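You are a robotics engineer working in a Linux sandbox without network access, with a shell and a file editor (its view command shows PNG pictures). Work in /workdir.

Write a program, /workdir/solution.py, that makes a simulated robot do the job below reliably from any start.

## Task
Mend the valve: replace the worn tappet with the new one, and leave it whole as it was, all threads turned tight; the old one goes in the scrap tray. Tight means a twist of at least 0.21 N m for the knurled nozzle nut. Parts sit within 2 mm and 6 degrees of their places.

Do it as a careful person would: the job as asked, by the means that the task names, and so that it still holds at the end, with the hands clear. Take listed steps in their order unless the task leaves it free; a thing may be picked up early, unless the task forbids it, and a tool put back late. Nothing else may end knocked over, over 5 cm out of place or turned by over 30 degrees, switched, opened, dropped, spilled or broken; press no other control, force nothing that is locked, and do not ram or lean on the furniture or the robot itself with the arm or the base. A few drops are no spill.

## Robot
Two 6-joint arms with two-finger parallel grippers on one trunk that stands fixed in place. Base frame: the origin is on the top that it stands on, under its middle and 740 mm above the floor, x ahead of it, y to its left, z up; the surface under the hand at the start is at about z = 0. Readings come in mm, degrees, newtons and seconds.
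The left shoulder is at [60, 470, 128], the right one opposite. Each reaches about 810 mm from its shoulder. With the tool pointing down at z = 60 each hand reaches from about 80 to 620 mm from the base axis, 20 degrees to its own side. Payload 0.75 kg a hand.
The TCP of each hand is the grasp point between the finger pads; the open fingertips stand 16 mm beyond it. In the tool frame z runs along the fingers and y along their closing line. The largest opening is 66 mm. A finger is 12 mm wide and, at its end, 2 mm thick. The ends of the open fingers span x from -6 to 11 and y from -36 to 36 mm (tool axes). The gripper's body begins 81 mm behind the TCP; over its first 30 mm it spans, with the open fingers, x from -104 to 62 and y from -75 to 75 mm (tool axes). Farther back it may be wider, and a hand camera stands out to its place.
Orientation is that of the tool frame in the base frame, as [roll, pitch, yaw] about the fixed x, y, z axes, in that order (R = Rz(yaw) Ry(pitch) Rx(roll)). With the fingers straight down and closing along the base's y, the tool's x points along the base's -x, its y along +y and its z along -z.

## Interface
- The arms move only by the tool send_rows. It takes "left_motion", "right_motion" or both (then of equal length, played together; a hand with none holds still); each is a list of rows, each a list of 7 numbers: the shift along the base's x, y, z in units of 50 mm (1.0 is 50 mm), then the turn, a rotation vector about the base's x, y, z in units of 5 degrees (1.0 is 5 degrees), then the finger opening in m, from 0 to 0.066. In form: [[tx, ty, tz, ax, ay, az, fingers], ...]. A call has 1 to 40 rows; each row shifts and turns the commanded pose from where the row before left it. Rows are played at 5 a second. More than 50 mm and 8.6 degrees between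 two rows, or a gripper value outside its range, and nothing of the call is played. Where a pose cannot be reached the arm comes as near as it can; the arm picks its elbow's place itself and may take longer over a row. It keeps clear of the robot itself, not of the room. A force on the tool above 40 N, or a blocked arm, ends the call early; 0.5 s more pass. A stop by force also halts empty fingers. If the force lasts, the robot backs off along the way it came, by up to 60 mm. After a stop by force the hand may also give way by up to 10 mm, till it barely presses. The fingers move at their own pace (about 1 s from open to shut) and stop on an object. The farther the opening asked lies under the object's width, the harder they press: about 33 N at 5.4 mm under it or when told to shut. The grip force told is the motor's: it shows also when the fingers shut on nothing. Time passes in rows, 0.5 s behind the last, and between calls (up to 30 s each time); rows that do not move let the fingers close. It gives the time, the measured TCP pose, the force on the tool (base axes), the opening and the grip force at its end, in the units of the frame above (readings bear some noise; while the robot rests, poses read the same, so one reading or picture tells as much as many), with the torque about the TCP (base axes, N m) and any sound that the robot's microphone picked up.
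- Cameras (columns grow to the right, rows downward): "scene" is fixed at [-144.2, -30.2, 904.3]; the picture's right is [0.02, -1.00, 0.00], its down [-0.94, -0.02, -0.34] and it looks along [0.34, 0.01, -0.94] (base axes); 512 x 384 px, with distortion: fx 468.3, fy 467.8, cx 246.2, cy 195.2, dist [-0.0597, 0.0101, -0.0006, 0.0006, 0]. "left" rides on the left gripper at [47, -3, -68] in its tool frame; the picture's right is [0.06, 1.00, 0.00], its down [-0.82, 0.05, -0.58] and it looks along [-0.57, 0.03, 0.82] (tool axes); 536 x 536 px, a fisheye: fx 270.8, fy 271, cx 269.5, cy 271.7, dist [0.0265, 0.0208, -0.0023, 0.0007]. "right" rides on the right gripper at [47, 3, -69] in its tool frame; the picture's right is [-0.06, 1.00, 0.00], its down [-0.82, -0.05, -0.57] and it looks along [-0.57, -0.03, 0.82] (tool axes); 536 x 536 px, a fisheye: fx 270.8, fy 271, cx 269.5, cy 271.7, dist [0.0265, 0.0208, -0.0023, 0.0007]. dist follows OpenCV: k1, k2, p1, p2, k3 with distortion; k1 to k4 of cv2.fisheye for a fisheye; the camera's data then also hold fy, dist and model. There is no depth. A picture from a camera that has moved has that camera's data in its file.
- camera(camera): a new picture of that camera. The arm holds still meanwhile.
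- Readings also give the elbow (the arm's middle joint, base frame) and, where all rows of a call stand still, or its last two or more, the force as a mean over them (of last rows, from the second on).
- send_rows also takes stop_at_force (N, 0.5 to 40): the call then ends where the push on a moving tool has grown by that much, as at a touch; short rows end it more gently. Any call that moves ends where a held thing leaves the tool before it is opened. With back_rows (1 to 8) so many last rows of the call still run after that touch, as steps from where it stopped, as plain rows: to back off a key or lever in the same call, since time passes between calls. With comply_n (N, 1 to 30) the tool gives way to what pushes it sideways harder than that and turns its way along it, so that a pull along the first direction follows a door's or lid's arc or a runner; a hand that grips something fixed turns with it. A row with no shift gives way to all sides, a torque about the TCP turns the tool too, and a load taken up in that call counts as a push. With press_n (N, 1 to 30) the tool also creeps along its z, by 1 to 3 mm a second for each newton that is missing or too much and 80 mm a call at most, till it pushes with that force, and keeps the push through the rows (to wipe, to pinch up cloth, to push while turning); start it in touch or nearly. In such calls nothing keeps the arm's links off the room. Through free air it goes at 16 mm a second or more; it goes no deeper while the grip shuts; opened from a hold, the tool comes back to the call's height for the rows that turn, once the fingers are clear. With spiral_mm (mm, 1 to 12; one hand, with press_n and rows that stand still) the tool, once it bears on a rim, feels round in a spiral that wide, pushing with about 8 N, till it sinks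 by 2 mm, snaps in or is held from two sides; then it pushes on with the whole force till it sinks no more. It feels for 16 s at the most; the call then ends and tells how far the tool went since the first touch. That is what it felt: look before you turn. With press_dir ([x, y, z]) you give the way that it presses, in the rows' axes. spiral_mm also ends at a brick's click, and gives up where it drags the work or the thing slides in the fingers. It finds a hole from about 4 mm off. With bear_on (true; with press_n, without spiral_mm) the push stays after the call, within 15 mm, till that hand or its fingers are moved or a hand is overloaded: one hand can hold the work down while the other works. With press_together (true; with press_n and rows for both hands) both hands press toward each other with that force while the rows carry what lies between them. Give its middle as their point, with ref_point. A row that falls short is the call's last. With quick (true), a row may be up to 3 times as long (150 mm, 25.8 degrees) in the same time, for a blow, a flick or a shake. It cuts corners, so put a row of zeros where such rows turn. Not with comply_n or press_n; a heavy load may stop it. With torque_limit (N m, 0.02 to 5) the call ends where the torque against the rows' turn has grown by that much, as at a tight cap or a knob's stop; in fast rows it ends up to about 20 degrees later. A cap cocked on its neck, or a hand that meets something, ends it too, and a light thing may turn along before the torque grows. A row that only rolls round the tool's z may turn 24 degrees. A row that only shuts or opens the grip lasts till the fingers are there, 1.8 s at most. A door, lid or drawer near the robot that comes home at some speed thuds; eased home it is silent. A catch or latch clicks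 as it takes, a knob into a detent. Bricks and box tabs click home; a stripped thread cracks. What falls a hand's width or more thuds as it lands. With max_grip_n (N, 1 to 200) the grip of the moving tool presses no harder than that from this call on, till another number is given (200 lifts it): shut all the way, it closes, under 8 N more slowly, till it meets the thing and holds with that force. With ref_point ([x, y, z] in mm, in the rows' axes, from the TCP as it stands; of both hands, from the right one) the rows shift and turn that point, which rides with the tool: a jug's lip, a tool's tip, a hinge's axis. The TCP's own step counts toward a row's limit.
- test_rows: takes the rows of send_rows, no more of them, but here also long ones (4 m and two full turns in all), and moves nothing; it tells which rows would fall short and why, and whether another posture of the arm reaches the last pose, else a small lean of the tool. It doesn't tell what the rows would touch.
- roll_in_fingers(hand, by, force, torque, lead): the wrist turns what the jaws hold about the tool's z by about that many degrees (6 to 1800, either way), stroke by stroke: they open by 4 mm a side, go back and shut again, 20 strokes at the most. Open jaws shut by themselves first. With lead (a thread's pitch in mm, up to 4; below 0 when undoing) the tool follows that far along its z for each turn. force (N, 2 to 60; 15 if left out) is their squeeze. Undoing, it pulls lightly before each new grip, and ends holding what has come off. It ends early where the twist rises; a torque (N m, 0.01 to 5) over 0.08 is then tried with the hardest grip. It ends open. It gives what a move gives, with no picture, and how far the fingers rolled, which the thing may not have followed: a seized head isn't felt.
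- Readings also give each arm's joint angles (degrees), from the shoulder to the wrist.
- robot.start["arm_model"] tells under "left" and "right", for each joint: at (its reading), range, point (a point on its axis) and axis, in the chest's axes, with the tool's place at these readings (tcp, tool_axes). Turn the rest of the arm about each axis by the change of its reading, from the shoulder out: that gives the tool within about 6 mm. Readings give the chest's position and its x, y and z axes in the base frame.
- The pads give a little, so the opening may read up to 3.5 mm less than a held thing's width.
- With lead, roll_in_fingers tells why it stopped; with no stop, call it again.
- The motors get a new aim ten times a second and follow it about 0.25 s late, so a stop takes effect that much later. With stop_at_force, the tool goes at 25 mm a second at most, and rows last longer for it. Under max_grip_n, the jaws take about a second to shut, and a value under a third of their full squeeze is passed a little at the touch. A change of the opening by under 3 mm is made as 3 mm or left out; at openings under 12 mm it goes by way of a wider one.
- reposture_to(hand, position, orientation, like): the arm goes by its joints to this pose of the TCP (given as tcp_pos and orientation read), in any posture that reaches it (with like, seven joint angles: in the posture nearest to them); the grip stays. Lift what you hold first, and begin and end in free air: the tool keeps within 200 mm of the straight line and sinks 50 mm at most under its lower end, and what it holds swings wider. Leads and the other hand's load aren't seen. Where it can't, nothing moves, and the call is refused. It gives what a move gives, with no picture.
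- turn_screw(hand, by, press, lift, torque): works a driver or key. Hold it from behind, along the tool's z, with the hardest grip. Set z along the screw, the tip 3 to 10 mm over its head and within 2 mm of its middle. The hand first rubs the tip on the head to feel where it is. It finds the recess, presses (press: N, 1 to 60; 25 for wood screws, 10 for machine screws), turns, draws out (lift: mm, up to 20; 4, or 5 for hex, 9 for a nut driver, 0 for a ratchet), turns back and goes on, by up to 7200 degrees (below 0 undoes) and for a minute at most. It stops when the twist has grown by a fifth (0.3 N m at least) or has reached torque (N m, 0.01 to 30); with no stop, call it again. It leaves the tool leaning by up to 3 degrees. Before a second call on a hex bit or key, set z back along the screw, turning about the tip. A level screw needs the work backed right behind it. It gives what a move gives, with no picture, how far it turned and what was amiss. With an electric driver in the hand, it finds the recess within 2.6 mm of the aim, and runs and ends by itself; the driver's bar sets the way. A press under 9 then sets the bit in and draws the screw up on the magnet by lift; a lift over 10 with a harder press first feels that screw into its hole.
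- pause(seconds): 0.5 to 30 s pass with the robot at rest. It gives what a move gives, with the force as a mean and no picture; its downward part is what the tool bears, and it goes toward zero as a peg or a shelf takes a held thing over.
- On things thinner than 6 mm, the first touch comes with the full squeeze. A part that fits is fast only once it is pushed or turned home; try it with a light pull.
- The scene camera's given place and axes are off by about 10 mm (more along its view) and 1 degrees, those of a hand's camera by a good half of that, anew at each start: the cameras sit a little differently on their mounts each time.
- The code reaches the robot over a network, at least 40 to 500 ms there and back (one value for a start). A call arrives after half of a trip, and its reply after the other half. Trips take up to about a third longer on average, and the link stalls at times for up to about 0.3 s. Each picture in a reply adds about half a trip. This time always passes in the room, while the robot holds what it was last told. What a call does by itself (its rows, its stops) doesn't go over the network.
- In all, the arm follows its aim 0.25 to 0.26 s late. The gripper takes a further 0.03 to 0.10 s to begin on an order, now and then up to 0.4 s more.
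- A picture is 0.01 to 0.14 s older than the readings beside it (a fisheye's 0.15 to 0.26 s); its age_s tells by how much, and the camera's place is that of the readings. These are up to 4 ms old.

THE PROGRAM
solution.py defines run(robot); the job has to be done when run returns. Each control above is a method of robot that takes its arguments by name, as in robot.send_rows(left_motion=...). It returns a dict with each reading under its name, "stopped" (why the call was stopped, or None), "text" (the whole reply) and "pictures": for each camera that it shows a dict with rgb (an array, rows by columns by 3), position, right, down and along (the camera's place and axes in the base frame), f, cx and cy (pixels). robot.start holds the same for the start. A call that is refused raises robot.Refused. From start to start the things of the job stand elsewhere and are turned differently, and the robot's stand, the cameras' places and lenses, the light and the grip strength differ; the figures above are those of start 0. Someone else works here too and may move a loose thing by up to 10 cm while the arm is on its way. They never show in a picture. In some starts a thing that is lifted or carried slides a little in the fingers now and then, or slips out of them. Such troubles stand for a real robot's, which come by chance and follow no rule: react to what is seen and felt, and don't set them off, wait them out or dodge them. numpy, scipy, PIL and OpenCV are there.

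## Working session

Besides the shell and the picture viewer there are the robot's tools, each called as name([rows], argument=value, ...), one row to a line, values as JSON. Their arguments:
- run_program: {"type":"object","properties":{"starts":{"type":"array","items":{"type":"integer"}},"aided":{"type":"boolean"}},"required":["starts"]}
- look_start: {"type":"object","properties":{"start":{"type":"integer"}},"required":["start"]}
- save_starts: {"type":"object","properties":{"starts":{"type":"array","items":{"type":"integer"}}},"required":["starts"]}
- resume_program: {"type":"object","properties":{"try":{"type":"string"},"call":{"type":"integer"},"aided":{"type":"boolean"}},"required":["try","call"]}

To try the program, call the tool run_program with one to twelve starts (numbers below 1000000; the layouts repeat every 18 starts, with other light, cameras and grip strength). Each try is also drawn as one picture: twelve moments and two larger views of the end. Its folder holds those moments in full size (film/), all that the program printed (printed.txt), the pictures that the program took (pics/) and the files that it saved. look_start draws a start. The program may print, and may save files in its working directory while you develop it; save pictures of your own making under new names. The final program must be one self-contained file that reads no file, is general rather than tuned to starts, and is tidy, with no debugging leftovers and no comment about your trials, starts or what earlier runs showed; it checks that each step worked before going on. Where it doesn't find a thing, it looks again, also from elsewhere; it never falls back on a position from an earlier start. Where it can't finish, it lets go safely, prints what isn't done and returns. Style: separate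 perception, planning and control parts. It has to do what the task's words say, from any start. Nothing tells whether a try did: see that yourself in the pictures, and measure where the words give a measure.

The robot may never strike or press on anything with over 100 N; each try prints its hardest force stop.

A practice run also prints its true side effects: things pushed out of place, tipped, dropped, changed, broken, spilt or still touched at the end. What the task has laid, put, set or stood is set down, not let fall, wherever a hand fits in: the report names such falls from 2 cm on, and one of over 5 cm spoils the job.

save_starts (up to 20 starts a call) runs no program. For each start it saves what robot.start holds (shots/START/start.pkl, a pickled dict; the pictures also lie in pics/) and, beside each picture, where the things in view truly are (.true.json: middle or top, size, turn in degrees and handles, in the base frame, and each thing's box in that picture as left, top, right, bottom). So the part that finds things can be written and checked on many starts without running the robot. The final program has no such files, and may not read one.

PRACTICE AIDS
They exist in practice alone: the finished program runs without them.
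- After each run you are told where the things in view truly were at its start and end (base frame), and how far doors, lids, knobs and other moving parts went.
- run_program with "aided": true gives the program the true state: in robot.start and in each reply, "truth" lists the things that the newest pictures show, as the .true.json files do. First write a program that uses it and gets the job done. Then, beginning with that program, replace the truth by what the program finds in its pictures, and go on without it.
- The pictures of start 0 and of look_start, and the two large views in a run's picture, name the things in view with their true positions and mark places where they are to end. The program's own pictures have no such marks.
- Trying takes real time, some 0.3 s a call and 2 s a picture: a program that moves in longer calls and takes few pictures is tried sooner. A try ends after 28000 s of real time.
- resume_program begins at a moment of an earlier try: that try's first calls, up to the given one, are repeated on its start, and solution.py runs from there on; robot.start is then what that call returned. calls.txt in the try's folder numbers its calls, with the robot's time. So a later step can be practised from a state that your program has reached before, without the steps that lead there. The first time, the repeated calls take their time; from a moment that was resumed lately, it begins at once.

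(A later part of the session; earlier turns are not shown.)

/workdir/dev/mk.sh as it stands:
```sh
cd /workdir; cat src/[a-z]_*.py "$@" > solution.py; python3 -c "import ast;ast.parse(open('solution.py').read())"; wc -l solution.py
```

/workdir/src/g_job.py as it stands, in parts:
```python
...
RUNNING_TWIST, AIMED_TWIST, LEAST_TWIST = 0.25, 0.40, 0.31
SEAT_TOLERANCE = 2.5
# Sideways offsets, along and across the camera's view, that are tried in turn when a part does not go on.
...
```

```bash
cd /workdir && cat src/d_arm_model.py src/e_planning.py src/f_control.py; cat dev/harness.py dev/drop.py
```

```text
# ------------------------------------------------------------------ where the hands truly are

JOINTS = [0, 1, 3, 4, 5, 6]


class Kinematics:
    """One arm's joints, as its readings have them."""

    def __init__(self, start, side):
        model, chest = start["arm_model"][side], np.array(start["chest position"])
        self.home = np.array(model["at"])[JOINTS]
        self.range = np.array(model["range"])[JOINTS]
        self.points = np.array(model["point"])[JOINTS] + chest
        self.axes = unit(np.array(model["axis"])[JOINTS])
        self.tool = Pose(model["tcp"] + chest, Rotation.from_matrix(np.transpose(model["tool_axes"])).as_matrix())

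    def forward(self, q):
        """The tool's pose, and its change for a degree of each joint."""
        link, axes, points = Pose(), [], []
        for axis, point, angle in zip(self.axes, self.points, q - self.home):
            axes.append(link.R @ axis)
            points.append(link @ point)
            R = turn(axis * angle)
            link = link @ Pose(point - R @ point, R)
        tool = link @ self.tool
        return tool, np.vstack([np.radians(np.cross(axes, tool.p - np.array(points))).T, np.transpose(axes)])

    def inverse(self, goal, q):
        """The joint angles for a pose, near q."""
        for _ in range(40):
            tool, slope = self.forward(q)
            step = np.linalg.solve(slope, goal.change_from(tool))
            q = q + step / max(1, np.abs(step).max() / 20)
            if np.abs(step).max() < 1e-3:
                break
        return q


class PoseError:
    """How the tool's true pose differs from its reading: a Gaussian process over what the camera has seen."""

    def __init__(self, kinematics):
        self.kinematics, self.sightings, self.weights = kinematics, [], None

    def describe(self, q):
        """The tool's pose as a vector, and how joint offsets, sag, footing and the tool's mount would move it."""
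        tool, slope = self.kinematics.forward(q)
        offsets = slope * [1.0, 0.4, 0.4, 2.3, 1.5, 2.1]
        sag = slope[:, 1:3] * np.degrees(slope[2, 1:3]) / 1200
        footing = np.block([[3 * np.eye(3), 0.5 * np.radians(np.cross(np.eye(3), tool.p)).T],
                            [np.zeros((3, 3)), 0.5 * np.eye(3)]])
        mount = np.kron(np.diag([0.5, 0.15]), tool.R)
        return np.r_[tool.p, 15 * tool.R.ravel()], np.hstack([offsets, sag, footing, mount])

    @staticmethod
    def kernel(a, b):
        nearness = np.exp(-0.5 * np.sum((a[0] - b[0]) ** 2) / 60 ** 2)
        return a[1] @ b[1].T + nearness * np.diag([0.9] * 3 + [0.1] * 3) ** 2

    def add(self, q, error, covariance):
        self.sightings.append((self.describe(q), error, covariance))
        states, errors, covariances = zip(*self.sightings)
        matrix = np.block([[self.kernel(a, b) for b in states] for a in states]) + block_diag(*covariances)
        self.weights = np.linalg.solve(matrix, np.concatenate(errors))

    def __call__(self, q):
        if not self.sightings:
            return np.zeros(6)
        state = self.describe(q)
        return np.hstack([self.kernel(state, other) for other, _, _ in self.sightings]) @ self.weights


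def place_fixture(sightings):
    """The fixture's pose that best squares the hands' readings with (error model, joints, tool seen from it)."""
    def pose(x):
        return Pose((x[0], x[1], 0), turn(x[2] * UP))

    def misfit(x):
        rows = []
        for error, q, seen in sightings:
            state = error.describe(q)
            miss = (pose(x) @ seen).change_from(error.kinematics.forward(q)[0])
            rows.append(np.linalg.solve(np.linalg.cholesky(error.kernel(state, state)), miss))
        return np.concatenate(rows)

    error, q, seen = sightings[0]
    guess = error.kinematics.forward(q)[0] @ seen.inverse()
    return pose(least_squares(misfit, [*guess.p[:2], azimuth_of(guess.R[:, 0])]).x)


# ======================================================================== Planning

TRAVEL_HEIGHT = 185.0
SCRAP_LEAN = 42.0
SHOULDER = np.array([60, 470, 128])
# The gripper's crossbar, its lever, its camera and the wrist, as boxes in the tool frame.
HAND_BOXES = (((-35, -75, -150), (35, 75, -81)), ((-104, -22, -130), (0, 22, -81)),
              ((30, -25, -110), (72, 25, -50)), ((-45, -45, -250), (45, 45, -150)))
# The robot's camera mast (foot, knuckle, pole) and its shoulders.
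ROBOT_BODY = (Box(Pose((0, 0, 10)), np.array([24, 24, 10]), 18), Box(Pose(), np.array([0, 0, 55]), 35),
              Box(Pose((0, 0, 60), turn([0, -17.5, 0])) @ Pose(250 * UP), np.array([0, 0, 250]), 22),
              Box(Pose((60, 470, 0)), np.array([0, 0, 130]), 85), Box(Pose((60, -470, 0)), np.array([0, 0, 130]), 85))


def hand_points(opening):
    """Points all over the hand, in the tool frame."""
    points = [grid(*(np.linspace(a, b, int((b - a) / 18) + 2) for a, b in zip(*box))) for box in HAND_BOXES]
    for tip, root in ((FINGER[0], FINGER[2]), (FINGER[3], FINGER[4]), ((-2, 2, 16), (-25, 28, -48))):
        points += [(np.linspace(tip, root, 12) + [0, opening / 2, 0]) * [1, side, 1] for side in (1, -1)]
    return np.concatenate(points)


class Bench:
    """What is known of the things on the bench."""

    def __init__(self, fixture):
        self.fixture = fixture
        self.tray = self.block = self.leaflet = None
        self.loose = {}     # the poses in which parts were last seen or left, off the valve
        self.taken = []     # places that turned out not to be free
        self.pictures = []  # views of the whole bench

    def seat(self, part):
        return self.fixture.p + part.seat * UP

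    def obstacles(self, but=None):
        valve = (PLATE, ((-16, -16, 81), (16, 16, 124)), *FIXTURE_BOXES)
        return [*ROBOT_BODY, *self.taken, *(Box.between(self.fixture, *box) for box in valve),
                *(box for box in (self.tray, self.block, self.leaflet) if box and box is not but),
                *(part.box(pose) for part, pose in self.loose.items() if part is not but)]

    def room(self, points, but=None):
        """The least distance from these points to anything."""
        return min(box.distance(points).min() for box in self.obstacles(but))

    def room_for_hand(self, tools, opening, but=None):
        points = hand_points(opening)
        return self.room(np.concatenate([tool @ points for tool in tools]), but)

    def seen_bare(self, place, radius):
        """Whether the table was seen bare all round this place."""
        views = [TopView(picture, 0, place[:2], (radius, radius), 4.0) for picture in self.pictures]
        return np.any([view.bare() for view in views], axis=0).mean() > 0.98


def grip_pose(part, place, azimuth):
    """The tool's pose for holding an upright part whose lower end is at this place."""
    R = pointing(azimuth)
    return Pose(place + part.grip[1] * UP - part.grip[0] * R[:, 0], R)


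def rank_azimuths(bench, side, part, place):
    """The azimuths from which a hand can get at an upright part, as (merit, room, azimuth), the best first."""
    options = []
    for azimuth in side * np.arange(-195, 76, 15):
        tool = grip_pose(part, place, azimuth)
        room = bench.room_for_hand([tool.shifted(rise * UP) for rise in (0, 40, 100)], part.opening + 6, part)
        top = place + part.widest[2] * UP
        backdrop = top + np.outer(np.linspace(0.2, 1, 5) * top[2], 0.7 * heading(azimuth) - UP)
        merit = min(room, 25) + 0.5 * min(bench.room(backdrop, part), 14) - 0.02 * abs(azimuth)
        options.append((merit, room, azimuth))
    return sorted(options, reverse=True)


def plan_parking(bench, side, part):
    """A free place at which this hand can stand a part, as (merit, place, azimuth); None if there is none."""
    options = []
    for place in grid(np.arange(40, 260, 15), side * np.arange(-60, 320, 15), [0]):
        apart = min((np.linalg.norm((pose.p - place)[:2]) for pose in bench.loose.values()), default=100)
        room = bench.room(np.array([place + 10 * UP]))
        away = np.linalg.norm(place - bench.fixture.p)
        stretch = max(np.linalg.norm(place - SHOULDER * [1, side, 0]) - 420, 0)
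        if apart > 55 and room > part.radius + 14:
            options.append((min(room, 50) + 0.4 * min(apart, 100) - 0.1 * away - 0.2 * stretch, *place))
    for merit, *place in sorted(options, reverse=True)[:40]:
        if bench.seen_bare(place, part.radius + 8):
            _, room, azimuth = rank_azimuths(bench, side, part, np.array(place))[0]
            if room > 15:
                return merit, np.array(place), azimuth
    return None


def rank_scrap_poses(bench, held):
    """Ways to set a held tappet down in the tray, leaning so that it lies down, as (azimuth, tool pose)."""
    options = []
    for azimuth in range(-60, 91, 30):
        R = pointing(azimuth, SCRAP_LEAN)
        R = swing(R @ held.axis, -R[:, 2]) @ R
        lower_end = bench.tray.pose.p * [1, 1, 0] + 18 * heading(azimuth) + (TRAY_FLOOR + 2.5) * UP
        tool = Pose(lower_end - R @ held.p, R)
        room = bench.room_for_hand([tool, tool.shifted(50 * UP)], 40, bench.tray)
        options.append((min(room, 25) - 0.02 * abs(azimuth - 45), azimuth, tool))
    return [option[1:] for option in sorted(options, key=lambda option: -option[0])]


def plan_route(bench, start, start_azimuth, goal, goal_azimuth, opening):
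    """Tool poses that lead up to travel height, across with room to spare, and end above the goal."""
    a, b = (np.r_[p[:2], max(p[2], TRAVEL_HEIGHT)] for p in (start, goal))
    middle = (a + b) / 2
    best = None
    for via in (middle, [150, middle[1], middle[2]], [170, middle[1], middle[2] + 50]):
        count = int(max(np.linalg.norm(b - a) / 60, abs(goal_azimuth - start_azimuth) / 40)) + 1
        points = np.vstack([np.linspace(a, via, count + 1), np.linspace(via, b, count + 1)[1:]])
        azimuths = np.linspace(start_azimuth, goal_azimuth, len(points))
        route = [Pose(point, pointing(azimuth)) for point, azimuth in zip(points, azimuths)]
        room = min(bench.room_for_hand(route[1:-1], opening), 20)
        if best is None or room > best[0] + 2:
            best = room, route
    return best[1]


# ========================================================================= Control

ROW_UNITS, ROW_GRAIN = np.repeat([50.0, 5.0], 3), np.repeat([0.1, 0.01], 3)
JITTER = np.array([0.12, 0.13, 0.22, 0.12, 0.17, 0.17])  # how far a joint's small step misses
JOINT_SETS = [np.array(chosen) for chosen in itertools.product((False, True), repeat=6) if any(chosen)]
# Tolerances for the three shifts and the three turns of a pose.
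ROUGH = np.array([2.0, 2.0, 3.0, 1.5, 1.5, 4.0])
CLOSE = np.array([0.7, 0.7, 1.0, 0.9, 0.9, 3.0])
FINE = np.array([0.4, 0.4, 1.2, 0.8, 0.8, 3.0])
SLIDING = np.array([0.4, 0.4, 1.3, 1.0, 1.0, 4.0])
GUIDED = np.array([0.9, 0.9, 1.3, 0.55, 0.55, 4.0])  # for a part that the valve keeps on its axis


class Arm:
    """One arm: it goes to true poses, allowing for its joints' friction and for its readings' error."""

    def __init__(self, robot, name):
        self.robot, self.name, self.side = robot, name, 1 if name == "left" else -1
        self.kinematics = Kinematics(robot.start, name)
        self.error = PoseError(self.kinematics)
        self.note(robot.start)
        self.command = self.reading   # the pose that the robot was last told
        self.in_step = False          # whether that is known exactly
        self.trim = np.zeros(6)       # learnt part of the joints' lag
        self.roll_range = sorted((-85 * self.side, 80 * self.side))  # the azimuths between which it turns the nut
        self.opening = 66.0
        self.part = None              # the part in the fingers
        self.grasped = self.held = None         # its pose in the tool frame: as it was taken, and as last seen
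        self.mount = self.nominal_mount = None  # the camera on the hand: as it sits, and as the readings have it
        self.table = None             # the table's colour in this camera

    # -------------------------------------------------------------- state

    def note(self, reply):
        def read(key):
            return np.array(reply[f"{self.name}_{key}"], float)

        self.reading = Pose.of_reading(read("tcp_pos"), read("orientation"))
        self.q = self.kinematics.inverse(self.reading, read("joint angles")[JOINTS])
        self.gap, self.twist = float(read("finger_gap")), read("wrist_torque")[2]

    @property
    def pose(self):
        return self.reading.nudged(self.error(self.q))

    @property
    def azimuth(self):
        """The azimuth of the tool, counted without a jump over the range of the last joint."""
        return self.side * ((self.side * azimuth_of(self.pose.R[:, 1]) - 90 * self.side + 250) % 360 - 250)

    def picture(self):
        """A new picture. Its camera data also give a fresher reading than the last move did."""
        data = self.robot.camera(camera=self.name)["pictures"][self.name]
        if self.nominal_mount:
            self.reading = camera_pose(data) @ self.nominal_mount.inverse()
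            self.q = self.kinematics.inverse(self.reading, self.q)
        return Picture(data, self.gap, self.table)

    def calibrate(self):
        """Find out how the camera sits on the hand. Returns its last picture, or None if that failed."""
        pictures = []
        for opening in (25, 66):
            self.open(opening)
            pictures.insert(0, self.picture())
        nominal = self.reading.inverse() @ camera_pose(pictures[0].data)
        self.mount = fit_mount(pictures, nominal)
        if not self.mount:
            return None
        self.nominal_mount, self.table = nominal, pictures[0].table
        pictures[0].blank_out_fingers(self.mount)
        return pictures[0]

    def learn(self, tool, covariance):
        """Take in where the camera shows the tool to be."""
        self.error.add(self.q, tool.change_from(self.reading), 2 * covariance)

    # -------------------------------------------------------------- rows

    def rows(self, aims):
        """The rows that lead the command through these aims, in the robot's own steps, and where they leave it."""
        rows, command = [], self.command
        for aim in aims:
            change = np.round(aim.change_from(command) / ROW_GRAIN) * ROW_GRAIN
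            rows.append([*(change / ROW_UNITS).tolist(), self.opening / 1000])
            command = command.nudged(change)
        return {f"{self.name}_motion": rows}, command

    def send(self, aims, **options):
        """Play a row for each aim. Returns why they were stopped, if they were."""
        stopped = None
        while aims and not stopped:
            rows, self.command = self.rows(aims[:40])
            reply = self.robot.send_rows(**rows, **options)
            self.note(reply)
            stopped, aims = reply["stopped"], aims[40:]
        if stopped:
            self.command, self.in_step = self.reading, False
        if self.part and (self.gap < 0.8 or "left the tool" in (stopped or "")):
< truncated lines 312-333 >
..., path, extra=0.0, free=True):
        """Take the joints along a path, their aims leading by the lag. Returns how far they went."""
        start = self.q
        weight, friction = self.lag(start)
        lead = np.clip((self.kinematics.inverse(self.command, start) - start - weight) / friction, -1, 1)
        path, aims = np.vstack([start, path]), [self.command]
        for k in range(1, len(path)):
            ahead = path[min(k + 2, len(path) - 1)] - path[k - 1]
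            lead = np.where(np.abs(ahead) > 1e-6, np.sign(ahead), lead / 2)
            weight, friction = self.lag(path[k])
            aims += aims[-1].steps_to(self.kinematics.forward(path[k] + weight + lead * friction + extra)[0], 45, 8)
        stopped = self.send(aims[1:])
        if stopped:
            raise Setback(f"the {self.name} arm was {stopped}")
        went = self.q - start
        if free and self.in_step:
            excess = self.kinematics.inverse(self.command, self.q) - self.q - weight - np.sign(went) * friction
            self.trim += 0.25 * (np.abs(went) > 0.2) * np.clip(excess, -0.5, 0.5) * [0, 1, 1, 0, 0, 0]
        return went

    def joint_path(self, goals, step=25.0, angle=7.5):
        """Joint angles along straight lines through these true poses."""
        path, last = [self.q], self.pose
        for goal in goals:
            for pose in last.steps_to(goal, step, angle):
                path.append(self.kinematics.inverse(pose.nudged(-self.error(path[-1])), path[-1]))
            last = goal

    def reaches(self, goals):
        """Whether the robot would take the tool through these poses."""
        path = self.joint_path(goals, 60, 30)
        if np.any(path < self.kinematics.range[:, 0] + 2) or np.any(path > self.kinematics.range[:, 1] - 2):
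            return False
        rows, _ = self.rows([self.kinematics.forward(q)[0] for q in path[1:41]])
        return "every row" in self.robot.test_rows(**rows)["text"]

    def move(self, *goals, step=25.0, free=True):
        """Go through the goals, easing into the last so that the joints do not run past it."""
        path = self.joint_path(goals, step)
        path = np.vstack([path[:-1], path[-2] + np.outer([0.55, 0.85, 1], path[-1] - path[-2])])
        self.follow(np.where(np.ptp(path, axis=0) > 0.1, path, self.q)[1:], free=free)

    def miss(self, goal, tip):
        """How far a point of the tool (tip) and the tool's orientation are from where the goal has them."""
        pose = self.pose
        return np.r_[goal @ tip - pose @ tip, turn_vector(goal.R @ pose.R.T)]

    def correction(self, goal, tolerance, tip):
        """A step toward the goal by as few joints as will do, since each that moves adds its own miss."""
        slope = self.kinematics.forward(self.q)[1]
        slope[:3] += np.radians(np.cross(slope[3:].T, self.pose.R @ tip)).T
        slope, miss = slope / tolerance[:, None], self.miss(goal, tip) / tolerance
        best = np.inf, None
        for chosen in JOINT_SETS:
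            step = np.zeros(6)
            step[chosen] = np.linalg.lstsq(slope[:, chosen], miss, rcond=None)[0]
            cost = np.sum((slope @ step - miss) ** 2) + np.sum((slope * JITTER)[:, chosen] ** 2)
            best = min(best, (cost, step), key=lambda option: option[0])
        return best[1]

    def settle(self, goal, tolerance=CLOSE, tip=np.zeros(3), tries=6):
        """In free air, work the tool to the goal."""
        extra = np.zeros(6)
        for _ in range(tries):
            miss = np.abs(self.miss(goal, tip))
            if np.all(miss < tolerance * [1, 1, 1, 1.8, 1.8, 1]):
                return
            if miss[:3].max() > 15 or miss[3:].max() > 5:
                self.move(goal)
                continue
            step = self.correction(goal, tolerance, tip)
            extra = np.where(extra * step > 0, extra, 0)
            went = self.follow([self.q + step], extra)
            extra = np.where(went * step < 0.3 * step ** 2, extra + 0.1 * np.sign(step), 0)

    def slide(self, goal, tip=np.zeros(3), step=4.5, push=8.0, tolerance=SLIDING):
        """Go straight up or down toward the goal in short steps, as far as it goes. Returns what is left."""
        stalls, left = 0, self.miss(goal, tip)[2]
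        way = np.sign(left)
        while stalls < 2 and left * way > 1.0:
            wanted = way * (min(abs(left), step) + stalls * (push - step) / 2)
            aim = goal.shifted((wanted - left) * UP)
            self.follow([self.q + self.correction(aim, tolerance, tip)], free=False)
            before, left = left, self.miss(goal, tip)[2]
            stalls = stalls + 1 if (before - left) / wanted < 0.3 else 0
        return left * way

    def roll(self, angle, rise=0.0, rate=22.0, **options):
        """Turn the last joint alone, counterclockwise from above. Returns why it was stopped, if it was."""
        change, start = np.r_[rise * UP, -angle * self.command.axis], self.command
        shares = np.linspace(0, 1, int(abs(angle) / rate) + 2)[1:]
        return self.send([start.nudged(share * change) for share in shares], **options)

    # -------------------------------------------------------------- fingers

    def open(self, opening):
        self.part, self.opening = None, opening
        self.wait()

    def shut(self):
        self.opening = 0.0
        self.wait(2)

    def grasp(self, part, pose):
        """Shut the fingers on a part that has this pose. False if they did not meet it."""
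        self.shut()
        if not -3.5 < self.gap - 2 * part.radius < 0.25:
            return False
        seen = self.pose.inverse() @ pose
        self.part = part
        self.grasped = self.held = Pose(seen.p * [1, 0, 1], swing(UP, unit(seen.axis * [1, 0, 1])))
        return True

    @property
    def grip_has_shifted(self):
        change = self.held.change_from(self.grasped)
        return abs(change[2]) > 3 or np.linalg.norm(change[3:]) > 6

    def carrying(self, place, azimuth):
        """The tool's pose at which the held part stands upright with its lower end at this place."""
        R = swing(pointing(azimuth) @ self.held.axis, UP) @ pointing(azimuth)
        return Pose(place - R @ self.held.p, R)


# ---- development harness
import pickle, traceback, functools
_LOG = []; _TRUTH = {}; _DATA = []; _DEPTH = [0]; _T = [0, 0]
def say(*a):
    if not _LOG: _LOG.append(open('log.txt', 'w'))
    print(f'{_T[1]:3d} {_T[0]:6.1f} ' + '  ' * _DEPTH[0], *a, file=_LOG[0], flush=True)
_NAMES = {'knurled nozzle nut': 'nut', 'brass nozzle cap': 'cap'}
class _Robot:
    def __init__(s, robot): s.robot = robot; s.start = robot.start; s.Refused = robot.Refused; s.last = robot.start; s.seen(robot.start)
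    def seen(s, r):
        if 't' in r: _T[0] = r['t']; s.last = r
        for x in r.get('truth') or []:
            if 'centre' not in x: continue
            n = _NAMES.get(x['name'], x['name']); old = _TRUTH.get(n); _TRUTH[n] = x
            held = [a.part.name for a in _JOB[0].arms if a.part] if _JOB else []
            if old and n not in held and (np.linalg.norm(np.subtract(old['centre'], x['centre'])) > 6 or abs(old['tilt'] - x['tilt']) > 6): say('!! MOVED', n, old['centre'], old['tilt'], '->', x['centre'], x['tilt'])
        if r.get('stopped'): say('!! STOPPED', r['stopped'][:150])
        ex = {k: v for k, v in r.items() if not k.startswith(('left', 'right', 'chest')) and k not in ('text', 't', 'truth', 'pictures', 'arm_model', 'stopped', 'taken') and v is not None}
        if ex: say('!! EXTRA', str(ex)[:300])
    def __getattr__(s, name):
        def call(**kw):
            r = getattr(s.robot, name)(**kw); _T[1] += 1; s.seen(r); _CALLS.append((name, kw, {k: v for k, v in r.items() if k not in ('pictures', 'truth')}, [(vars(a.command), a.trim.copy()) for a in _JOB[0].arms])); return r
        return call
_JOB = []; _CALLS = []
def _true(part):
    x = _TRUTH.get(part.name)
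    return (np.array(x['centre']), x['tilt'], x['yaw']) if x else (np.full(3, np.nan), 0, 0)
def _world(p):
    """my frame -> true frame, by the valve's axis"""
    f = _JOB[0].bench.fixture; return f.inverse() @ p + _V[0]
_V = []
def _state(arm):
    r = arm.robot.last; s = f"{arm.name[0]} F{r[arm.name + '_ft_force']} T{arm.twist} gap {arm.gap}"
    w, f = arm.lag(arm.q); s += f" lag{((arm.kinematics.inverse(arm.command, arm.q) - arm.q - w) / f).round(1)[:5]} trim{arm.trim[1:3].round(2)}"
    if _JOB and _JOB[0].bench and _V:
        p = arm.pose; s += f" tcp{_world(p.p).round(1)} tilt{np.degrees(p.R[:2, 2]).round(1)} az{arm.azimuth:.0f}"
        if arm.part:
            c, t, y = _true(arm.part); e = p @ arm.held
            s += f" | {arm.part.name} low{_world(e.p).round(1)} tilt {e.tilt:.1f} true-est{(c - _world(e @ (arm.part.length / 2 * UP))).round(1)} truetilt {t} yaw {y}"
    return s
def _wrap(cls, name, after=None, enter=True):
    f = getattr(cls, name)
    @functools.wraps(f)
    def g(self, *a, **k):
        if enter: say(name, *[getattr(x, 'name', x) for x in a if isinstance(x, (Part, Arm, int, float, np.number))]); _DEPTH[0] += 1
        n0 = _T[1]
        try: out = f(self, *a, **k)
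        except Exception as e:
            if enter: say('raises', repr(e))
            raise
        finally:
            if enter: _DEPTH[0] -= 1
        if after: after(self, out, _T[1] - n0, *a, **k)
        return out
    setattr(cls, name, g)
def _after_survey(job, *a):
    b = job.bench; t = _TRUTH.get('nut'); _V.append(np.array([*t['centre'][:2], 0]) if t else b.fixture.p)
    say('fixture', b.fixture.p.round(1), azimuth_of(b.fixture.R[:, 0]).round(1), 'true', _V[0], 'tray', b.tray and _world(b.tray.pose.p).round(), 'block', b.block and _world(b.block.pose.p).round(), 'leaflet', b.leaflet and _world(b.leaflet.pose.p).round(), 'new', _world(b.loose[NEW].p).round(1), _true(NEW)[0])
_fit_tool = fit_tool; _LASTFIT = [None]
def fit_tool(*a):
    _LASTFIT[0] = _fit_tool(*a); return _LASTFIT[0]
_fov = find_on_valve
def find_on_valve(part, *a):
    out = _fov(part, *a); say('on_valve', part.name, out and out.p[2].round(1), 'true', _true(part)[0][2] - part.length / 2); return out
_fit_part = fit_part
def fit_part(part, guess, *a):
    pose, fit = _fit_part(part, guess, *a); say('  fit', part.name, fit.change.round(1), fit.matched, round(fit.support, 2)); return pose, fit
def _after_look(job, pic, n, arm):
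    f = _LASTFIT[0]; say(f'look #{len(_DATA)}', f.change.round(2), f.matched, round(f.support, 2), _state(arm))
    _DATA.append(dict(data=pic.data, gap=pic.gap, table=arm.table, hand=arm.name, tool=vars(arm.pose), mount=vars(arm.mount), fixture=vars(job.bench.fixture), V=_V[0] if _V else None, part=arm.part and arm.part.name, held=arm.part and vars(arm.held), truth=dict(_TRUTH), nut_home=job.nut_home, call=_T[1], loose={p.name: vars(v) for p, v in job.bench.loose.items()}))
for _n in ('rest', 'search', 'fetch', 'pick', 'park', 'scrap', 'take_off', 'draw_out', 'put_on', 'let_go', 'unscrew', 'run_down', 'tighten', 'first_sight', 'stand', 'locate', 'recover', 'look_at_tray', 'reach_round_nut', 'stand_down', 'choose_grip'):
    if hasattr(Job, _n): _wrap(Job, _n)
_wrap(Job, 'survey', _after_survey)
_wrap(Job, 'look', _after_look, False)
_wrap(Job, 'spot', lambda job, out, n, part, pic: say('spot', part.name, out, *([_world(job.bench.loose[part].p).round(1), _true(part)[:2]] if out and _V else [])), False)
_wrap(Arm, 'settle', lambda arm, out, n, goal, tol=None, tip=np.zeros(3), **k: say('settle', n, arm.miss(goal, tip).round(1), _state(arm)), False)
_wrap(Arm, 'slide', lambda arm, out, n, goal, tip=np.zeros(3), *a, **k: say('slide', round(out, 1), n, arm.miss(goal, tip).round(1), _state(arm)), False)
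_wrap(Arm, 'move', lambda arm, out, n, *goals, **k: say('move', n, arm.miss(goals[-1], np.zeros(3)).round(1), _state(arm)), False)
_wrap(Arm, 'roll', lambda arm, out, n, angle, *a, **k: say('roll', round(angle), _state(arm)), False)
_wrap(Arm, 'grasp', lambda arm, out, n, *a: say('grasp', out, _state(arm), arm.part and arm.held.p.round(1)), False)
_wrap(Arm, 'reaches', lambda arm, out, n, *a: say('reaches', out), False)
_follow = Arm.follow
def _follow2(arm, path, extra=0.0, free=True):
    out = _follow(arm, path, extra, free)
    if not free and _VERBOSE: say('    step', _state(arm))
    return out
Arm.follow = _follow2; _VERBOSE = True
_init = Job.__init__
def _init2(job, robot): _init(job, robot); _JOB.append(job)
Job.__init__ = _init2
_run = run
def run(robot):
    np.set_printoptions(suppress=True, linewidth=250)
    try: _run(_Robot(robot))
    except Exception: say(traceback.format_exc()); print(traceback.format_exc()[-400:])
    finally:
        say('END', {k: (v['centre'], v['tilt']) for k, v in _TRUTH.items() if k in ('nut', 'cap', 'new tappet', 'worn tappet')})
        pickle.dump(_DATA, open('looks.pkl', 'wb')); pickle.dump((_CALLS, {k: v for k, v in robot.start.items() if k != 'pictures'}), open('calls.pkl', 'wb'))
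def _drop(job, arm, rng, over_valve, offset):
    part = arm.part; f = job.bench.fixture.p; az = arm.azimuth
    if over_valve:
        place = f + rng.uniform(*offset) * heading(rng.uniform(0, 360)) + (WAY_ON[part][0] + rng.uniform(10, 40)) * UP
    else:
        _, place, az = plan_parking(job.bench, arm.side, part); place = place + rng.uniform(20, 50) * UP
    job.travel(arm, arm.carrying(place, az), az)
    arm.open(arm.gap + 3); arm.open(part.opening); arm.wait(8); arm.move(arm.pose.shifted(50 * UP)); job.look(arm)
    say('DROP', part.name, over_valve, _world(place).round(), _true(part)); print('DROP', part.name, over_valve, _world(place).round(), *_true(part))
    return np.linalg.norm((_true(part)[0] - _V[0])[:2]) < 3
def _photos(job, parts):
    for arm in job.arms:
        arm.open(66)
        for x, y, z, azimuth in LOOKOUTS[:3]: job.hover(arm, (x, arm.side * y), z, arm.side * azimuth)
    for part in parts:
        c = job.bench.fixture @ (_true(part)[0] - _V[0]); say('photo', part.name, _true(part))
        if not (20 < c[0] < 260 and abs(c[1]) < 330): continue
        arm = job.left if c[1] > -20 else job.right
        for h, az in ((160, 0), (160, -90), (90, -90), (90, -30)):
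            goal = Pose((c[0], c[1], max(h, c[2] + 70)), pointing(az * arm.side))
            if job.bench.room_for_hand([goal], 66, part) > 5: job.hover(arm, goal.p, goal.p[2], az * arm.side)
def _jobrun(job):
    rng = np.random.default_rng(int(abs(job.left.reading.p[0] * 10 + job.right.q[0] * 1000)))
    job.survey(); job.unscrew(job.left)
    for k in range(3):
        if not _drop(job, job.left, rng, True, (8, 24)): break
        job.valve.add(NUT); job.unscrew(job.left)
    job.take_off(job.right, CAP); _drop(job, job.right, rng, rng.random() < 0.4, (8, 16))
    job.take_off(job.right, WORN); _drop(job, job.right, rng, rng.random() < 0.5, (5, 9))
    _drop(job, job.fetch(NEW), rng, rng.random() < 0.5, (4, 8))
    job.bench.loose.clear(); _photos(job, (NUT, CAP, WORN, NEW))
Job.run = _jobrun
```

```bash
cd /workdir && sed -n 92,125p src/f_control.py; cat dev/lib.py; cat dev/t37.py; cat dev/sub.py; cat dev/lg.sh; ls runs | tail -30 | tr '\n' ' '
```

```text
        stopped = None
        while aims and not stopped:
            rows, self.command = self.rows(aims[:40])
            reply = self.robot.send_rows(**rows, **options)
            self.note(reply)
            stopped, aims = reply["stopped"], aims[40:]
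        if stopped:
            self.command, self.in_step = self.reading, False
        if self.part and (self.gap < 0.8 or "left the tool" in (stopped or "")):
            part, self.part = self.part, None
            raise Setback(f"the {part.name} has left the fingers")
        return stopped

    def wait(self, rows=1):
        self.send([self.command] * rows)

    def reposture(self, reading):
        """Go to a pose by the joints, which also makes the command known."""
        place, angles = reading.p.round(1), Rotation.from_matrix(reading.R).as_euler("xyz", degrees=True).round(1)
        self.note(self.robot.reposture_to(hand=self.name, position=place.tolist(), orientation=angles.tolist()))
        self.command, self.in_step = Pose.of_reading(place, angles), True

    # -------------------------------------------------------------- moves

    def lag(self, q):
        """By how much the joints' aims must lead them: a part against gravity, and one against friction."""
        reach = abs(np.degrees(self.kinematics.forward(q)[1][2, 1]))
        return (np.array([0, -0.0021 * reach, -0.52, 0, 0, 0]) + self.trim,
                np.array([0.18, 0.06 + 0.0016 * reach, 0.40, 0.22, 0.20, 0.2]))

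    def follow(self, path, extra=0.0, free=True):
        """Take the joints along a path, their aims leading by the lag. Returns how far they went."""
        start = self.q
        weight, friction = self.lag(start)
import glob,pickle,sys,warnings
exec(''.join(open(f).read() for f in sorted(glob.glob('/workdir/src/[a-z]_*.py'))))
np.set_printoptions(suppress=True,linewidth=200,precision=2)
def campose(c):
    u,_,vt=np.linalg.svd(np.array([c['right'],c['down'],c['along']],float).T); return Pose(c['position'],u@vt)
def show(T,cols=3):
    T=list(T)
    while len(T)%cols: T.append(T[0]*0)
    cv2.imwrite('/workdir/view/a.png',np.vstack([np.hstack(T[i:i+cols]) for i in range(0,len(T),cols)]))
def tile(pic,cam,centre,pts=(),half=55,size=400,text='',ch=None,gain=600):
    uv=pic.project(np.array(centre,float),cam); S=size/2/half; x0,y0=uv-half
    M=np.array([[S,0,-x0*S],[0,S,-y0*S]],float)
    src=np.ascontiguousarray(pic.data['rgb'][...,::-1]) if ch is None else cv2.cvtColor(np.clip(60+gain*pic.channels[ch],0,255).astype(np.uint8),cv2.COLOR_GRAY2BGR)
    im=cv2.warpAffine(src,M,(size,size),flags=cv2.INTER_CUBIC)
    for P,col in zip(pts,((255,0,255),(0,255,0),(0,255,255))):
        for u in pic.project(P,cam)@M[:,:2].T+M[:,2]: cv2.circle(im,(int(round(u[0])),int(round(u[1]))),1,col,-1)
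    im=np.ascontiguousarray(im[::-1,::-1]); cv2.putText(im,text,(3,14),0,.45,(0,255,255),1); return im
PARTS={p.name:p for p in (NUT,CAP,WORN,NEW)}
def load_looks(run):
    out=[]
    for d in pickle.load(open(f'/workdir/runs/{run}/looks.pkl','rb')):
        d=dict(d); d['pic']=Picture(d['data'],d['gap'],d['table'])
        for k in ('tool','mount','fixture','held'): d[k]=d[k] and Pose(**d[k])
        d['pic'].blank_out_fingers(d['mount']); d['pic'].camera=d['tool']@d['mount']; out.append(d)
    return out
def true_place(d,name):
    t=d['truth'][name]; return d['fixture']@(np.array(t['centre'])-d['V'])
def prep(d):
    d=dict(d); d['pic']=Picture(d['data'],d['gap'],d['table'])
    for k in ('tool','mount','fixture','held'): d[k]=d[k] and Pose(**d[k])
    d['pic'].blank_out_fingers(d['mount']); d['pic'].camera=d['tool']@d['mount']; return d
def true_held(d):
    "true pose in the tool frame if it has not pivoted"
    part=PARTS[d['part']]; c=d['tool'].inverse()@true_place(d,d['part']); R=np.diag([-1,1,-1.])
    return Pose(c-R@(part.length/2*UP),R)
exec(open('/workdir/dev/lib.py').read())
import os
D=[]
for run in sorted(os.listdir('runs')):
    if run[:3] not in sys.argv[1:]: continue
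    L=pickle.load(open(f'runs/{run}/looks.pkl','rb')); last=L[-1]['truth']
    for i,d in enumerate(L):
        if d['V'] is None: continue
        p=prep(d)
        for n in PARTS:
            t=d['truth'].get(n)
            if not t or n==d['part'] or (t['tilt']<5 and t['centre'][2]<110) or np.linalg.norm(np.subtract(t['centre'],last[n]['centre']))>3: continue
            c=true_place(p,n); uv=p['pic'].project(c,p['pic'].camera)
            if p['pic'].shows(uv): D.append(dict(d,run=run,i=i,name=n,dist=np.linalg.norm(c-p['pic'].camera.p)))
pickle.dump(D,open('dev/fallen.pkl','wb'))
from collections import Counter
print(Counter((d['run'][-2:],d['name'],d['truth'][d['name']]['tilt']) for d in D))
T=[]; seen={}
for d in sorted(D,key=lambda d:d['dist']):
    k=(d['run'],d['name']); seen[k]=seen.get(k,0)+1
    if seen[k] in (1,4) and d['dist']<330:
        p=prep(d); T.append((d['name'],d['run'],tile(p['pic'],p['pic'].camera,true_place(p,d['name']),[],270*36/d['dist'],200,f"{d['run'][-2:]} {d['truth'][d['name']]['tilt']} d{d['dist']:.0f}")))
show([t[2] for t in sorted(T,key=lambda t:t[:2])],7)
def sub(f,*pairs):
    f='/workdir/src/'+f if '/' not in f else f
    s=open(f).read()
    for a,b in pairs:
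        assert s.count(a)==1,(f,a,s.count(a)); s=s.replace(a,b)
    open(f,'w').write(s)
def cut(f,a,b,new):
    f='/workdir/src/'+f if '/' not in f else f
    s=open(f).read(); assert s.count(a)==1,(f,a,s.count(a)); i=s.index(a); j=s.index(b,i) if b else len(s)
    open(f,'w').write(s[:i]+new+s[j:])
# usage: lg.sh RUN from to [exclude-regex]  -- compact log view
awk -v a=$2 -v b=$3 '$1>=a && $1<=b' /workdir/runs/$1/log.txt | grep -v "${4:-NOTHING}" | sed -E 's/^ *([0-9]+) +[0-9.]+ +/\1 /; s/ lag\[[^]]*\]//; s/ trim\[[^]]*\]//; s/ gap [0-9.]+//; s/ yaw [-0-9.]+//; s/\[ +/[/g; s/ +\]/]/g; s/  +/ /g; s/\. /.0 /g; s/, / /g' | cut -c1-${W:-200}
031_start35 031_start36 031_start37 031_start38 031_start39 031_start40 031_start41 031_start42 031_start43 031_start44 032_start45 032_start46 032_start47 032_start48 032_start49 032_start50 032_start51 032_start52 033_start53 033_start54 033_start55 033_start56 033_start57 033_start58 033_start59 033_start60 033_start61 033_start62 033_start63 033_start64 
```

```bash
cd /workdir && cp -r src dev/src_ctx5 && sed -i 's/^SEAT_TOLERANCE = 2.5/SEAT_TOLERANCE = 4.0/' src/g_job.py && sh dev/mk.sh
```

```text
1669 solution.py
```

run_program(starts=[65,66,67,68,69,70,71,72,73,74,75,76])

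```text
start 65: the program ran to its end; ended at 536 s after 323 calls; force stops 0; side effects: none; picture: runs/034_start65/film.png
truly, at the start (base frame, mm): new tappet middle [142.0, 155.0, 24.0], turned -91.0 degrees; brass nozzle cap middle [145.0, 40.0, 109.0], turned -90.0 degrees; knurled nozzle nut middle [145.0, 40.0, 98.0], turned -90.0 degrees; scrap tray top [135.0, -210.0, 4.0], turned -90.0 degrees; leaflet middle [367.0, 48.0, 133.0], turned -91.0 degrees; tappet block middle [135.0, 240.0, 17.0], turned -90.0 degrees; scrap tray middle [135.0, -210.0, 11.0], turned -90.0 degrees; seal kit carton middle [395.0, 500.0, 43.0], turned -94.0 degrees
truly, at the end (base frame, mm): brass nozzle cap middle [145.0, 39.0, 109.0], turned -90.0 degrees; knurled nozzle nut middle [145.0, 40.0, 98.0], turned -99.0 degrees; worn tappet middle [138.0, -216.0, 11.0], turned -66.0 degrees; scrap tray top [135.0, -210.0, 4.0], turned -90.0 degrees; tappet block middle [135.0, 240.0, 17.0], turned -90.0 degrees; scrap tray middle [135.0, -210.0, 11.0], turned -90.0 degrees; leaflet middle [367.0, 48.0, 133.0], turned -91.0 degrees; seal kit carton middle [395.0, 500.0, 43.0], turned -94.0 degrees
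The valve is mended.

start 66: the program ran to its end; ended at 517 s after 326 calls; force stops 0; side effects: none; picture: runs/034_start66/film.png
truly, at the start (base frame, mm): new tappet middle [209.0, 184.0, 24.0], turned -16.0 degrees; brass nozzle cap middle [145.0, 40.0, 109.0], turned -90.0 degrees; knurled nozzle nut middle [145.0, 40.0, 98.0], turned -90.0 degrees; scrap tray top [135.0, -210.0, 4.0], turned -90.0 degrees; leaflet middle [349.0, 124.0, 133.0], turned -86.0 degrees; tappet block middle [135.0, 240.0, 17.0], turned -90.0 degrees; scrap tray middle [135.0, -210.0, 11.0], turned -90.0 degrees; seal kit carton middle [395.0, 500.0, 43.0], turned -94.0 degrees
truly, at the end (base frame, mm): brass nozzle cap middle [145.0, 41.0, 109.0], turned -89.0 degrees; knurled nozzle nut middle [145.0, 40.0, 98.0], turned -46.0 degrees; worn tappet middle [130.0, -211.0, 11.0], turned -64.0 degrees; scrap tray top [135.0, -210.0, 4.0], turned -90.0 degrees; tappet block middle [135.0, 240.0, 17.0], turned -90.0 degrees; scrap tray middle [135.0, -210.0, 11.0], turned -90.0 degrees; leaflet middle [349.0, 124.0, 133.0], turned -86.0 degrees; seal kit carton middle [395.0, 500.0, 43.0], turned -94.0 degrees
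The valve is mended.

start 67: the program ran to its end; ended at 568 s after 343 calls; force stops 0; side effects: none; picture: runs/034_start67/film.png
truly, at the start (base frame, mm): new tappet middle [30.0, 261.0, 24.0], turned -55.0 degrees; brass nozzle cap middle [145.0, 40.0, 109.0], turned -90.0 degrees; knurled nozzle nut middle [145.0, 40.0, 98.0], turned -90.0 degrees; scrap tray top [135.0, -210.0, 4.0], turned -90.0 degrees; leaflet middle [350.0, -38.0, 133.0], turned -85.0 degrees; tappet block middle [135.0, 240.0, 17.0], turned -90.0 degrees; scrap tray middle [135.0, -210.0, 11.0], turned -90.0 degrees; seal kit carton middle [395.0, 500.0, 43.0], turned -94.0 degrees
truly, at the end (base frame, mm): brass nozzle cap middle [145.0, 40.0, 109.0], turned -88.0 degrees; knurled nozzle nut middle [145.0, 40.0, 98.0], turned 46.0 degrees; worn tappet middle [129.0, -214.0, 11.0], turned -64.0 degrees; scrap tray top [135.0, -210.0, 4.0], turned -90.0 degrees; tappet block middle [135.0, 240.0, 17.0], turned -90.0 degrees; scrap tray middle [135.0, -210.0, 11.0], turned -90.0 degrees; seal kit carton middle [395.0, 500.0, 43.0], turned -94.0 degrees; leaflet middle [350.0, -38.0, 133.0], turned -85.0 degrees
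The valve is mended.

start 68: the program ran to its end; ended at 542 s after 359 calls; force stops 0; side effects: none; picture: runs/034_start68/film.png
truly, at the start (base frame, mm): new tappet middle [170.0, 167.0, 24.0], turned -105.0 degrees; brass nozzle cap middle [145.0, 40.0, 109.0], turned -90.0 degrees; knurled nozzle nut middle [145.0, 40.0, 98.0], turned -90.0 degrees; scrap tray top [135.0, -210.0, 4.0], turned -90.0 degrees; leaflet middle [348.0, 40.0, 133.0], turned -86.0 degrees; tappet block middle [135.0, 240.0, 17.0], turned -90.0 degrees; scrap tray middle [135.0, -210.0, 11.0], turned -90.0 degrees; seal kit carton middle [395.0, 500.0, 43.0], turned -94.0 degrees
truly, at the end (base frame, mm): brass nozzle cap middle [145.0, 40.0, 109.0], turned -101.0 degrees; knurled nozzle nut middle [145.0, 40.0, 98.0], turned 100.0 degrees; worn tappet middle [126.0, -213.0, 11.0], turned -62.0 degrees; scrap tray top [135.0, -210.0, 4.0], turned -90.0 degrees; tappet block middle [135.0, 240.0, 17.0], turned -90.0 degrees; scrap tray middle [135.0, -210.0, 11.0], turned -90.0 degrees; leaflet middle [348.0, 40.0, 133.0], turned -86.0 degrees; seal kit carton middle [395.0, 500.0, 43.0], turned -94.0 degrees
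The valve is mended.

start 69: the program ran to its end; ended at 526 s after 366 calls; force stops 0; side effects: none; picture: runs/034_start69/film.png
truly, at the start (base frame, mm): new tappet middle [196.0, 209.0, 24.0], turned -74.0 degrees; brass nozzle cap middle [145.0, 40.0, 109.0], turned -90.0 degrees; knurled nozzle nut middle [145.0, 40.0, 98.0], turned -90.0 degrees; scrap tray top [135.0, -210.0, 4.0], turned -90.0 degrees; leaflet middle [372.0, 93.0, 133.0], turned -91.0 degrees; tappet block middle [135.0, 240.0, 17.0], turned -90.0 degrees; scrap tray middle [135.0, -210.0, 11.0], turned -90.0 degrees; seal kit carton middle [395.0, 500.0, 43.0], turned -94.0 degrees
truly, at the end (base frame, mm): brass nozzle cap middle [145.0, 41.0, 109.0], turned -86.0 degrees; knurled nozzle nut middle [145.0, 40.0, 98.0], turned -57.0 degrees; worn tappet middle [125.0, -182.0, 11.0], turned 101.0 degrees; scrap tray top [135.0, -210.0, 4.0], turned -90.0 degrees; tappet block middle [135.0, 240.0, 17.0], turned -90.0 degrees; scrap tray middle [135.0, -210.0, 11.0], turned -90.0 degrees; leaflet middle [372.0, 93.0, 133.0], turned -91.0 degrees; seal kit carton middle [395.0, 500.0, 43.0], turned -94.0 degrees
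Setback: the worn tappet has left the fingers.
The valve is mended.

start 70: the program ran to its end; ended at 510 s after 368 calls; force stops 0; side effects: none; picture: runs/034_start70/film.png
truly, at the start (base frame, mm): new tappet middle [208.0, -26.0, 24.0], turned -168.0 degrees; brass nozzle cap middle [145.0, 40.0, 109.0], turned -90.0 degrees; knurled nozzle nut middle [145.0, 40.0, 98.0], turned -90.0 degrees; scrap tray top [135.0, -210.0, 4.0], turned -90.0 degrees; leaflet middle [347.0, -32.0, 133.0], turned -95.0 degrees; scrap tray middle [135.0, -210.0, 11.0], turned -90.0 degrees; tappet block middle [135.0, 240.0, 17.0], turned -90.0 degrees; seal kit carton middle [395.0, 500.0, 43.0], turned -94.0 degrees
truly, at the end (base frame, mm): brass nozzle cap middle [145.0, 40.0, 109.0], turned 162.0 degrees; knurled nozzle nut middle [145.0, 40.0, 98.0], turned -55.0 degrees; worn tappet middle [127.0, -194.0, 11.0], turned 81.0 degrees; scrap tray top [135.0, -210.0, 4.0], turned -90.0 degrees; tappet block middle [135.0, 240.0, 17.0], turned -90.0 degrees; scrap tray middle [135.0, -210.0, 11.0], turned -90.0 degrees; leaflet middle [347.0, -32.0, 133.0], turned -95.0 degrees; seal kit carton middle [395.0, 500.0, 43.0], turned -94.0 degrees
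Setback: the nut has shifted in the fingers.
The valve is mended.

start 71: the program ran to its end; ended at 480 s after 360 calls; force stops 0; side effects: none; picture: runs/034_start71/film.png
truly, at the start (base frame, mm): new tappet middle [163.0, -117.0, 24.0], turned -141.0 degrees; brass nozzle cap middle [145.0, 40.0, 109.0], turned -90.0 degrees; knurled nozzle nut middle [145.0, 40.0, 98.0], turned -90.0 degrees; scrap tray top [135.0, -210.0, 4.0], turned -90.0 degrees; leaflet middle [350.0, 125.0, 133.0], turned -92.0 degrees; scrap tray middle [135.0, -210.0, 11.0], turned -90.0 degrees; tappet block middle [135.0, 240.0, 17.0], turned -90.0 degrees
truly, at the end (base frame, mm): brass nozzle cap middle [145.0, 40.0, 109.0], turned -91.0 degrees; knurled nozzle nut middle [145.0, 40.0, 98.0], turned -56.0 degrees; worn tappet middle [130.0, -212.0, 11.0], turned -64.0 degrees; scrap tray top [135.0, -210.0, 4.0], turned -90.0 degrees; tappet block middle [135.0, 240.0, 17.0], turned -90.0 degrees; scrap tray middle [135.0, -210.0, 11.0], turned -90.0 degrees; leaflet middle [350.0, 125.0, 133.0], turned -92.0 degrees; seal kit carton middle [395.0, 500.0, 43.0], turned -94.0 degrees
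The valve is mended.

start 72: the program ran to its end; ended at 601 s after 335 calls; force stops 0; side effects: none; picture: runs/034_start72/film.png
truly, at the start (base frame, mm): new tappet middle [193.0, 190.0, 24.0], turned 178.0 degrees; brass nozzle cap middle [145.0, 40.0, 109.0], turned -90.0 degrees; knurled nozzle nut middle [145.0, 40.0, 98.0], turned -90.0 degrees; scrap tray top [135.0, -210.0, 4.0], turned -90.0 degrees; leaflet middle [368.0, -22.0, 133.0], turned -87.0 degrees; tappet block middle [135.0, 240.0, 17.0], turned -90.0 degrees; scrap tray middle [135.0, -210.0, 11.0], turned -90.0 degrees; seal kit carton middle [395.0, 500.0, 43.0], turned -94.0 degrees
truly, at the end (base frame, mm): brass nozzle cap middle [145.0, 40.0, 109.0], turned -90.0 degrees; knurled nozzle nut middle [145.0, 40.0, 98.0], turned -154.0 degrees; worn tappet middle [133.0, -207.0, 11.0], turned -60.0 degrees; scrap tray top [135.0, -210.0, 4.0], turned -90.0 degrees; tappet block middle [135.0, 240.0, 17.0], turned -90.0 degrees; scrap tray middle [135.0, -210.0, 11.0], turned -90.0 degrees; seal kit carton middle [395.0, 500.0, 43.0], turned -94.0 degrees; leaflet middle [368.0, -22.0, 133.0], turned -87.0 degrees
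The valve is mended.

start 73: the program ran to its end; ended at 637 s after 333 calls; force stops 0; side effects: none; picture: runs/034_start73/film.png
truly, at the start (base frame, mm): new tappet middle [78.0, 139.0, 24.0], turned 78.0 degrees; brass nozzle cap middle [95.0, 40.0, 109.0], turned -90.0 degrees; knurled nozzle nut middle [95.0, 40.0, 98.0], turned -90.0 degrees; scrap tray top [85.0, -210.0, 4.0], turned -90.0 degrees; leaflet middle [302.0, 70.0, 133.0], turned -90.0 degrees; tappet block middle [85.0, 240.0, 17.0], turned -90.0 degrees; scrap tray middle [85.0, -210.0, 11.0], turned -90.0 degrees; seal kit carton middle [345.0, 500.0, 43.0], turned -94.0 degrees
truly, at the end (base frame, mm): brass nozzle cap middle [95.0, 41.0, 109.0], turned -134.0 degrees; knurled nozzle nut middle [95.0, 40.0, 98.0], turned -62.0 degrees; worn tappet middle [82.0, -212.0, 11.0], turned -62.0 degrees; scrap tray top [85.0, -210.0, 4.0], turned -90.0 degrees; tappet block middle [85.0, 240.0, 17.0], turned -90.0 degrees; scrap tray middle [85.0, -210.0, 11.0], turned -90.0 degrees; leaflet middle [302.0, 70.0, 133.0], turned -90.0 degrees; seal kit carton middle [345.0, 500.0, 43.0], turned -94.0 degrees
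The valve is mended.

start 74: the program ran to its end; ended at 335 s after 208 calls; force stops 0; side effects: none; picture: runs/034_start74/film.png
truly, at the start (base frame, mm): new tappet middle [174.0, -71.0, 24.0], turned 136.0 degrees; brass nozzle cap middle [145.0, 40.0, 109.0], turned -90.0 degrees; knurled nozzle nut middle [145.0, 40.0, 98.0], turned -90.0 degrees; scrap tray top [135.0, -210.0, 4.0], turned -90.0 degrees; leaflet middle [358.0, 95.0, 133.0], turned -85.0 degrees; tappet block middle [135.0, 240.0, 17.0], turned -90.0 degrees; scrap tray middle [135.0, -210.0, 11.0], turned -90.0 degrees
truly, at the end (base frame, mm): new tappet middle [145.0, 40.0, 90.0], turned -118.0 degrees; brass nozzle cap middle [224.0, 237.0, 15.0], turned -162.0 degrees; knurled nozzle nut middle [51.0, 90.0, 14.0], turned 63.0 degrees; worn tappet middle [132.0, -205.0, 11.0], turned -58.0 degrees; scrap tray top [135.0, -210.0, 4.0], turned -90.0 degrees; tappet block middle [135.0, 240.0, 17.0], turned -90.0 degrees; scrap tray middle [135.0, -210.0, 11.0], turned -90.0 degrees; leaflet middle [358.0, 95.0, 133.0], turned -85.0 degrees; seal kit carton middle [395.0, 500.0, 43.0], turned -94.0 degrees
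Stopped: no hand can get at the cap. Not done: refit cap, refit nut

start 75: the program ran to its end; ended at 484 s after 313 calls; force stops 0; side effects: none; picture: runs/034_start75/film.png
truly, at the start (base frame, mm): new tappet middle [191.0, 129.0, 24.0], turned 151.0 degrees; brass nozzle cap middle [145.0, 40.0, 109.0], turned -90.0 degrees; knurled nozzle nut middle [145.0, 40.0, 98.0], turned -90.0 degrees; scrap tray top [135.0, -210.0, 4.0], turned -90.0 degrees; leaflet middle [366.0, -30.0, 133.0], turned -90.0 degrees; tappet block middle [135.0, 240.0, 17.0], turned -90.0 degrees; scrap tray middle [135.0, -210.0, 11.0], turned -90.0 degrees; seal kit carton middle [395.0, 500.0, 43.0], turned -94.0 degrees
truly, at the end (base frame, mm): brass nozzle cap middle [145.0, 40.0, 109.0], turned -85.0 degrees; knurled nozzle nut middle [145.0, 40.0, 98.0], turned -47.0 degrees; worn tappet middle [137.0, -214.0, 11.0], turned -61.0 degrees; scrap tray top [135.0, -210.0, 4.0], turned -90.0 degrees; tappet block middle [135.0, 240.0, 17.0], turned -90.0 degrees; scrap tray middle [135.0, -210.0, 11.0], turned -90.0 degrees; seal kit carton middle [395.0, 500.0, 43.0], turned -94.0 degrees; leaflet middle [366.0, -30.0, 133.0], turned -90.0 degrees
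The valve is mended.

start 76: the program ran to its end; ended at 481 s after 344 calls; force stops 0; side effects: none; picture: runs/034_start76/film.png
truly, at the start (base frame, mm): new tappet middle [22.0, 172.0, 24.0], turned 94.0 degrees; brass nozzle cap middle [145.0, 40.0, 109.0], turned -90.0 degrees; knurled nozzle nut middle [145.0, 40.0, 98.0], turned -90.0 degrees; scrap tray top [135.0, -210.0, 4.0], turned -90.0 degrees; leaflet middle [322.0, 5.0, 133.0], turned -92.0 degrees; tappet block middle [135.0, 240.0, 17.0], turned -90.0 degrees; scrap tray middle [135.0, -210.0, 11.0], turned -90.0 degrees
truly, at the end (base frame, mm): brass nozzle cap middle [145.0, 39.0, 109.0], turned -99.0 degrees; knurled nozzle nut middle [145.0, 40.0, 98.0], turned -2.0 degrees; worn tappet middle [136.0, -209.0, 11.0], turned -66.0 degrees; scrap tray top [135.0, -210.0, 4.0], turned -90.0 degrees; tappet block middle [135.0, 240.0, 17.0], turned -90.0 degrees; scrap tray middle [135.0, -210.0, 11.0], turned -90.0 degrees; seal kit carton middle [395.0, 500.0, 43.0], turned -94.0 degrees; leaflet middle [322.0, 5.0, 133.0], turned -92.0 degrees
The valve is mended.
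```

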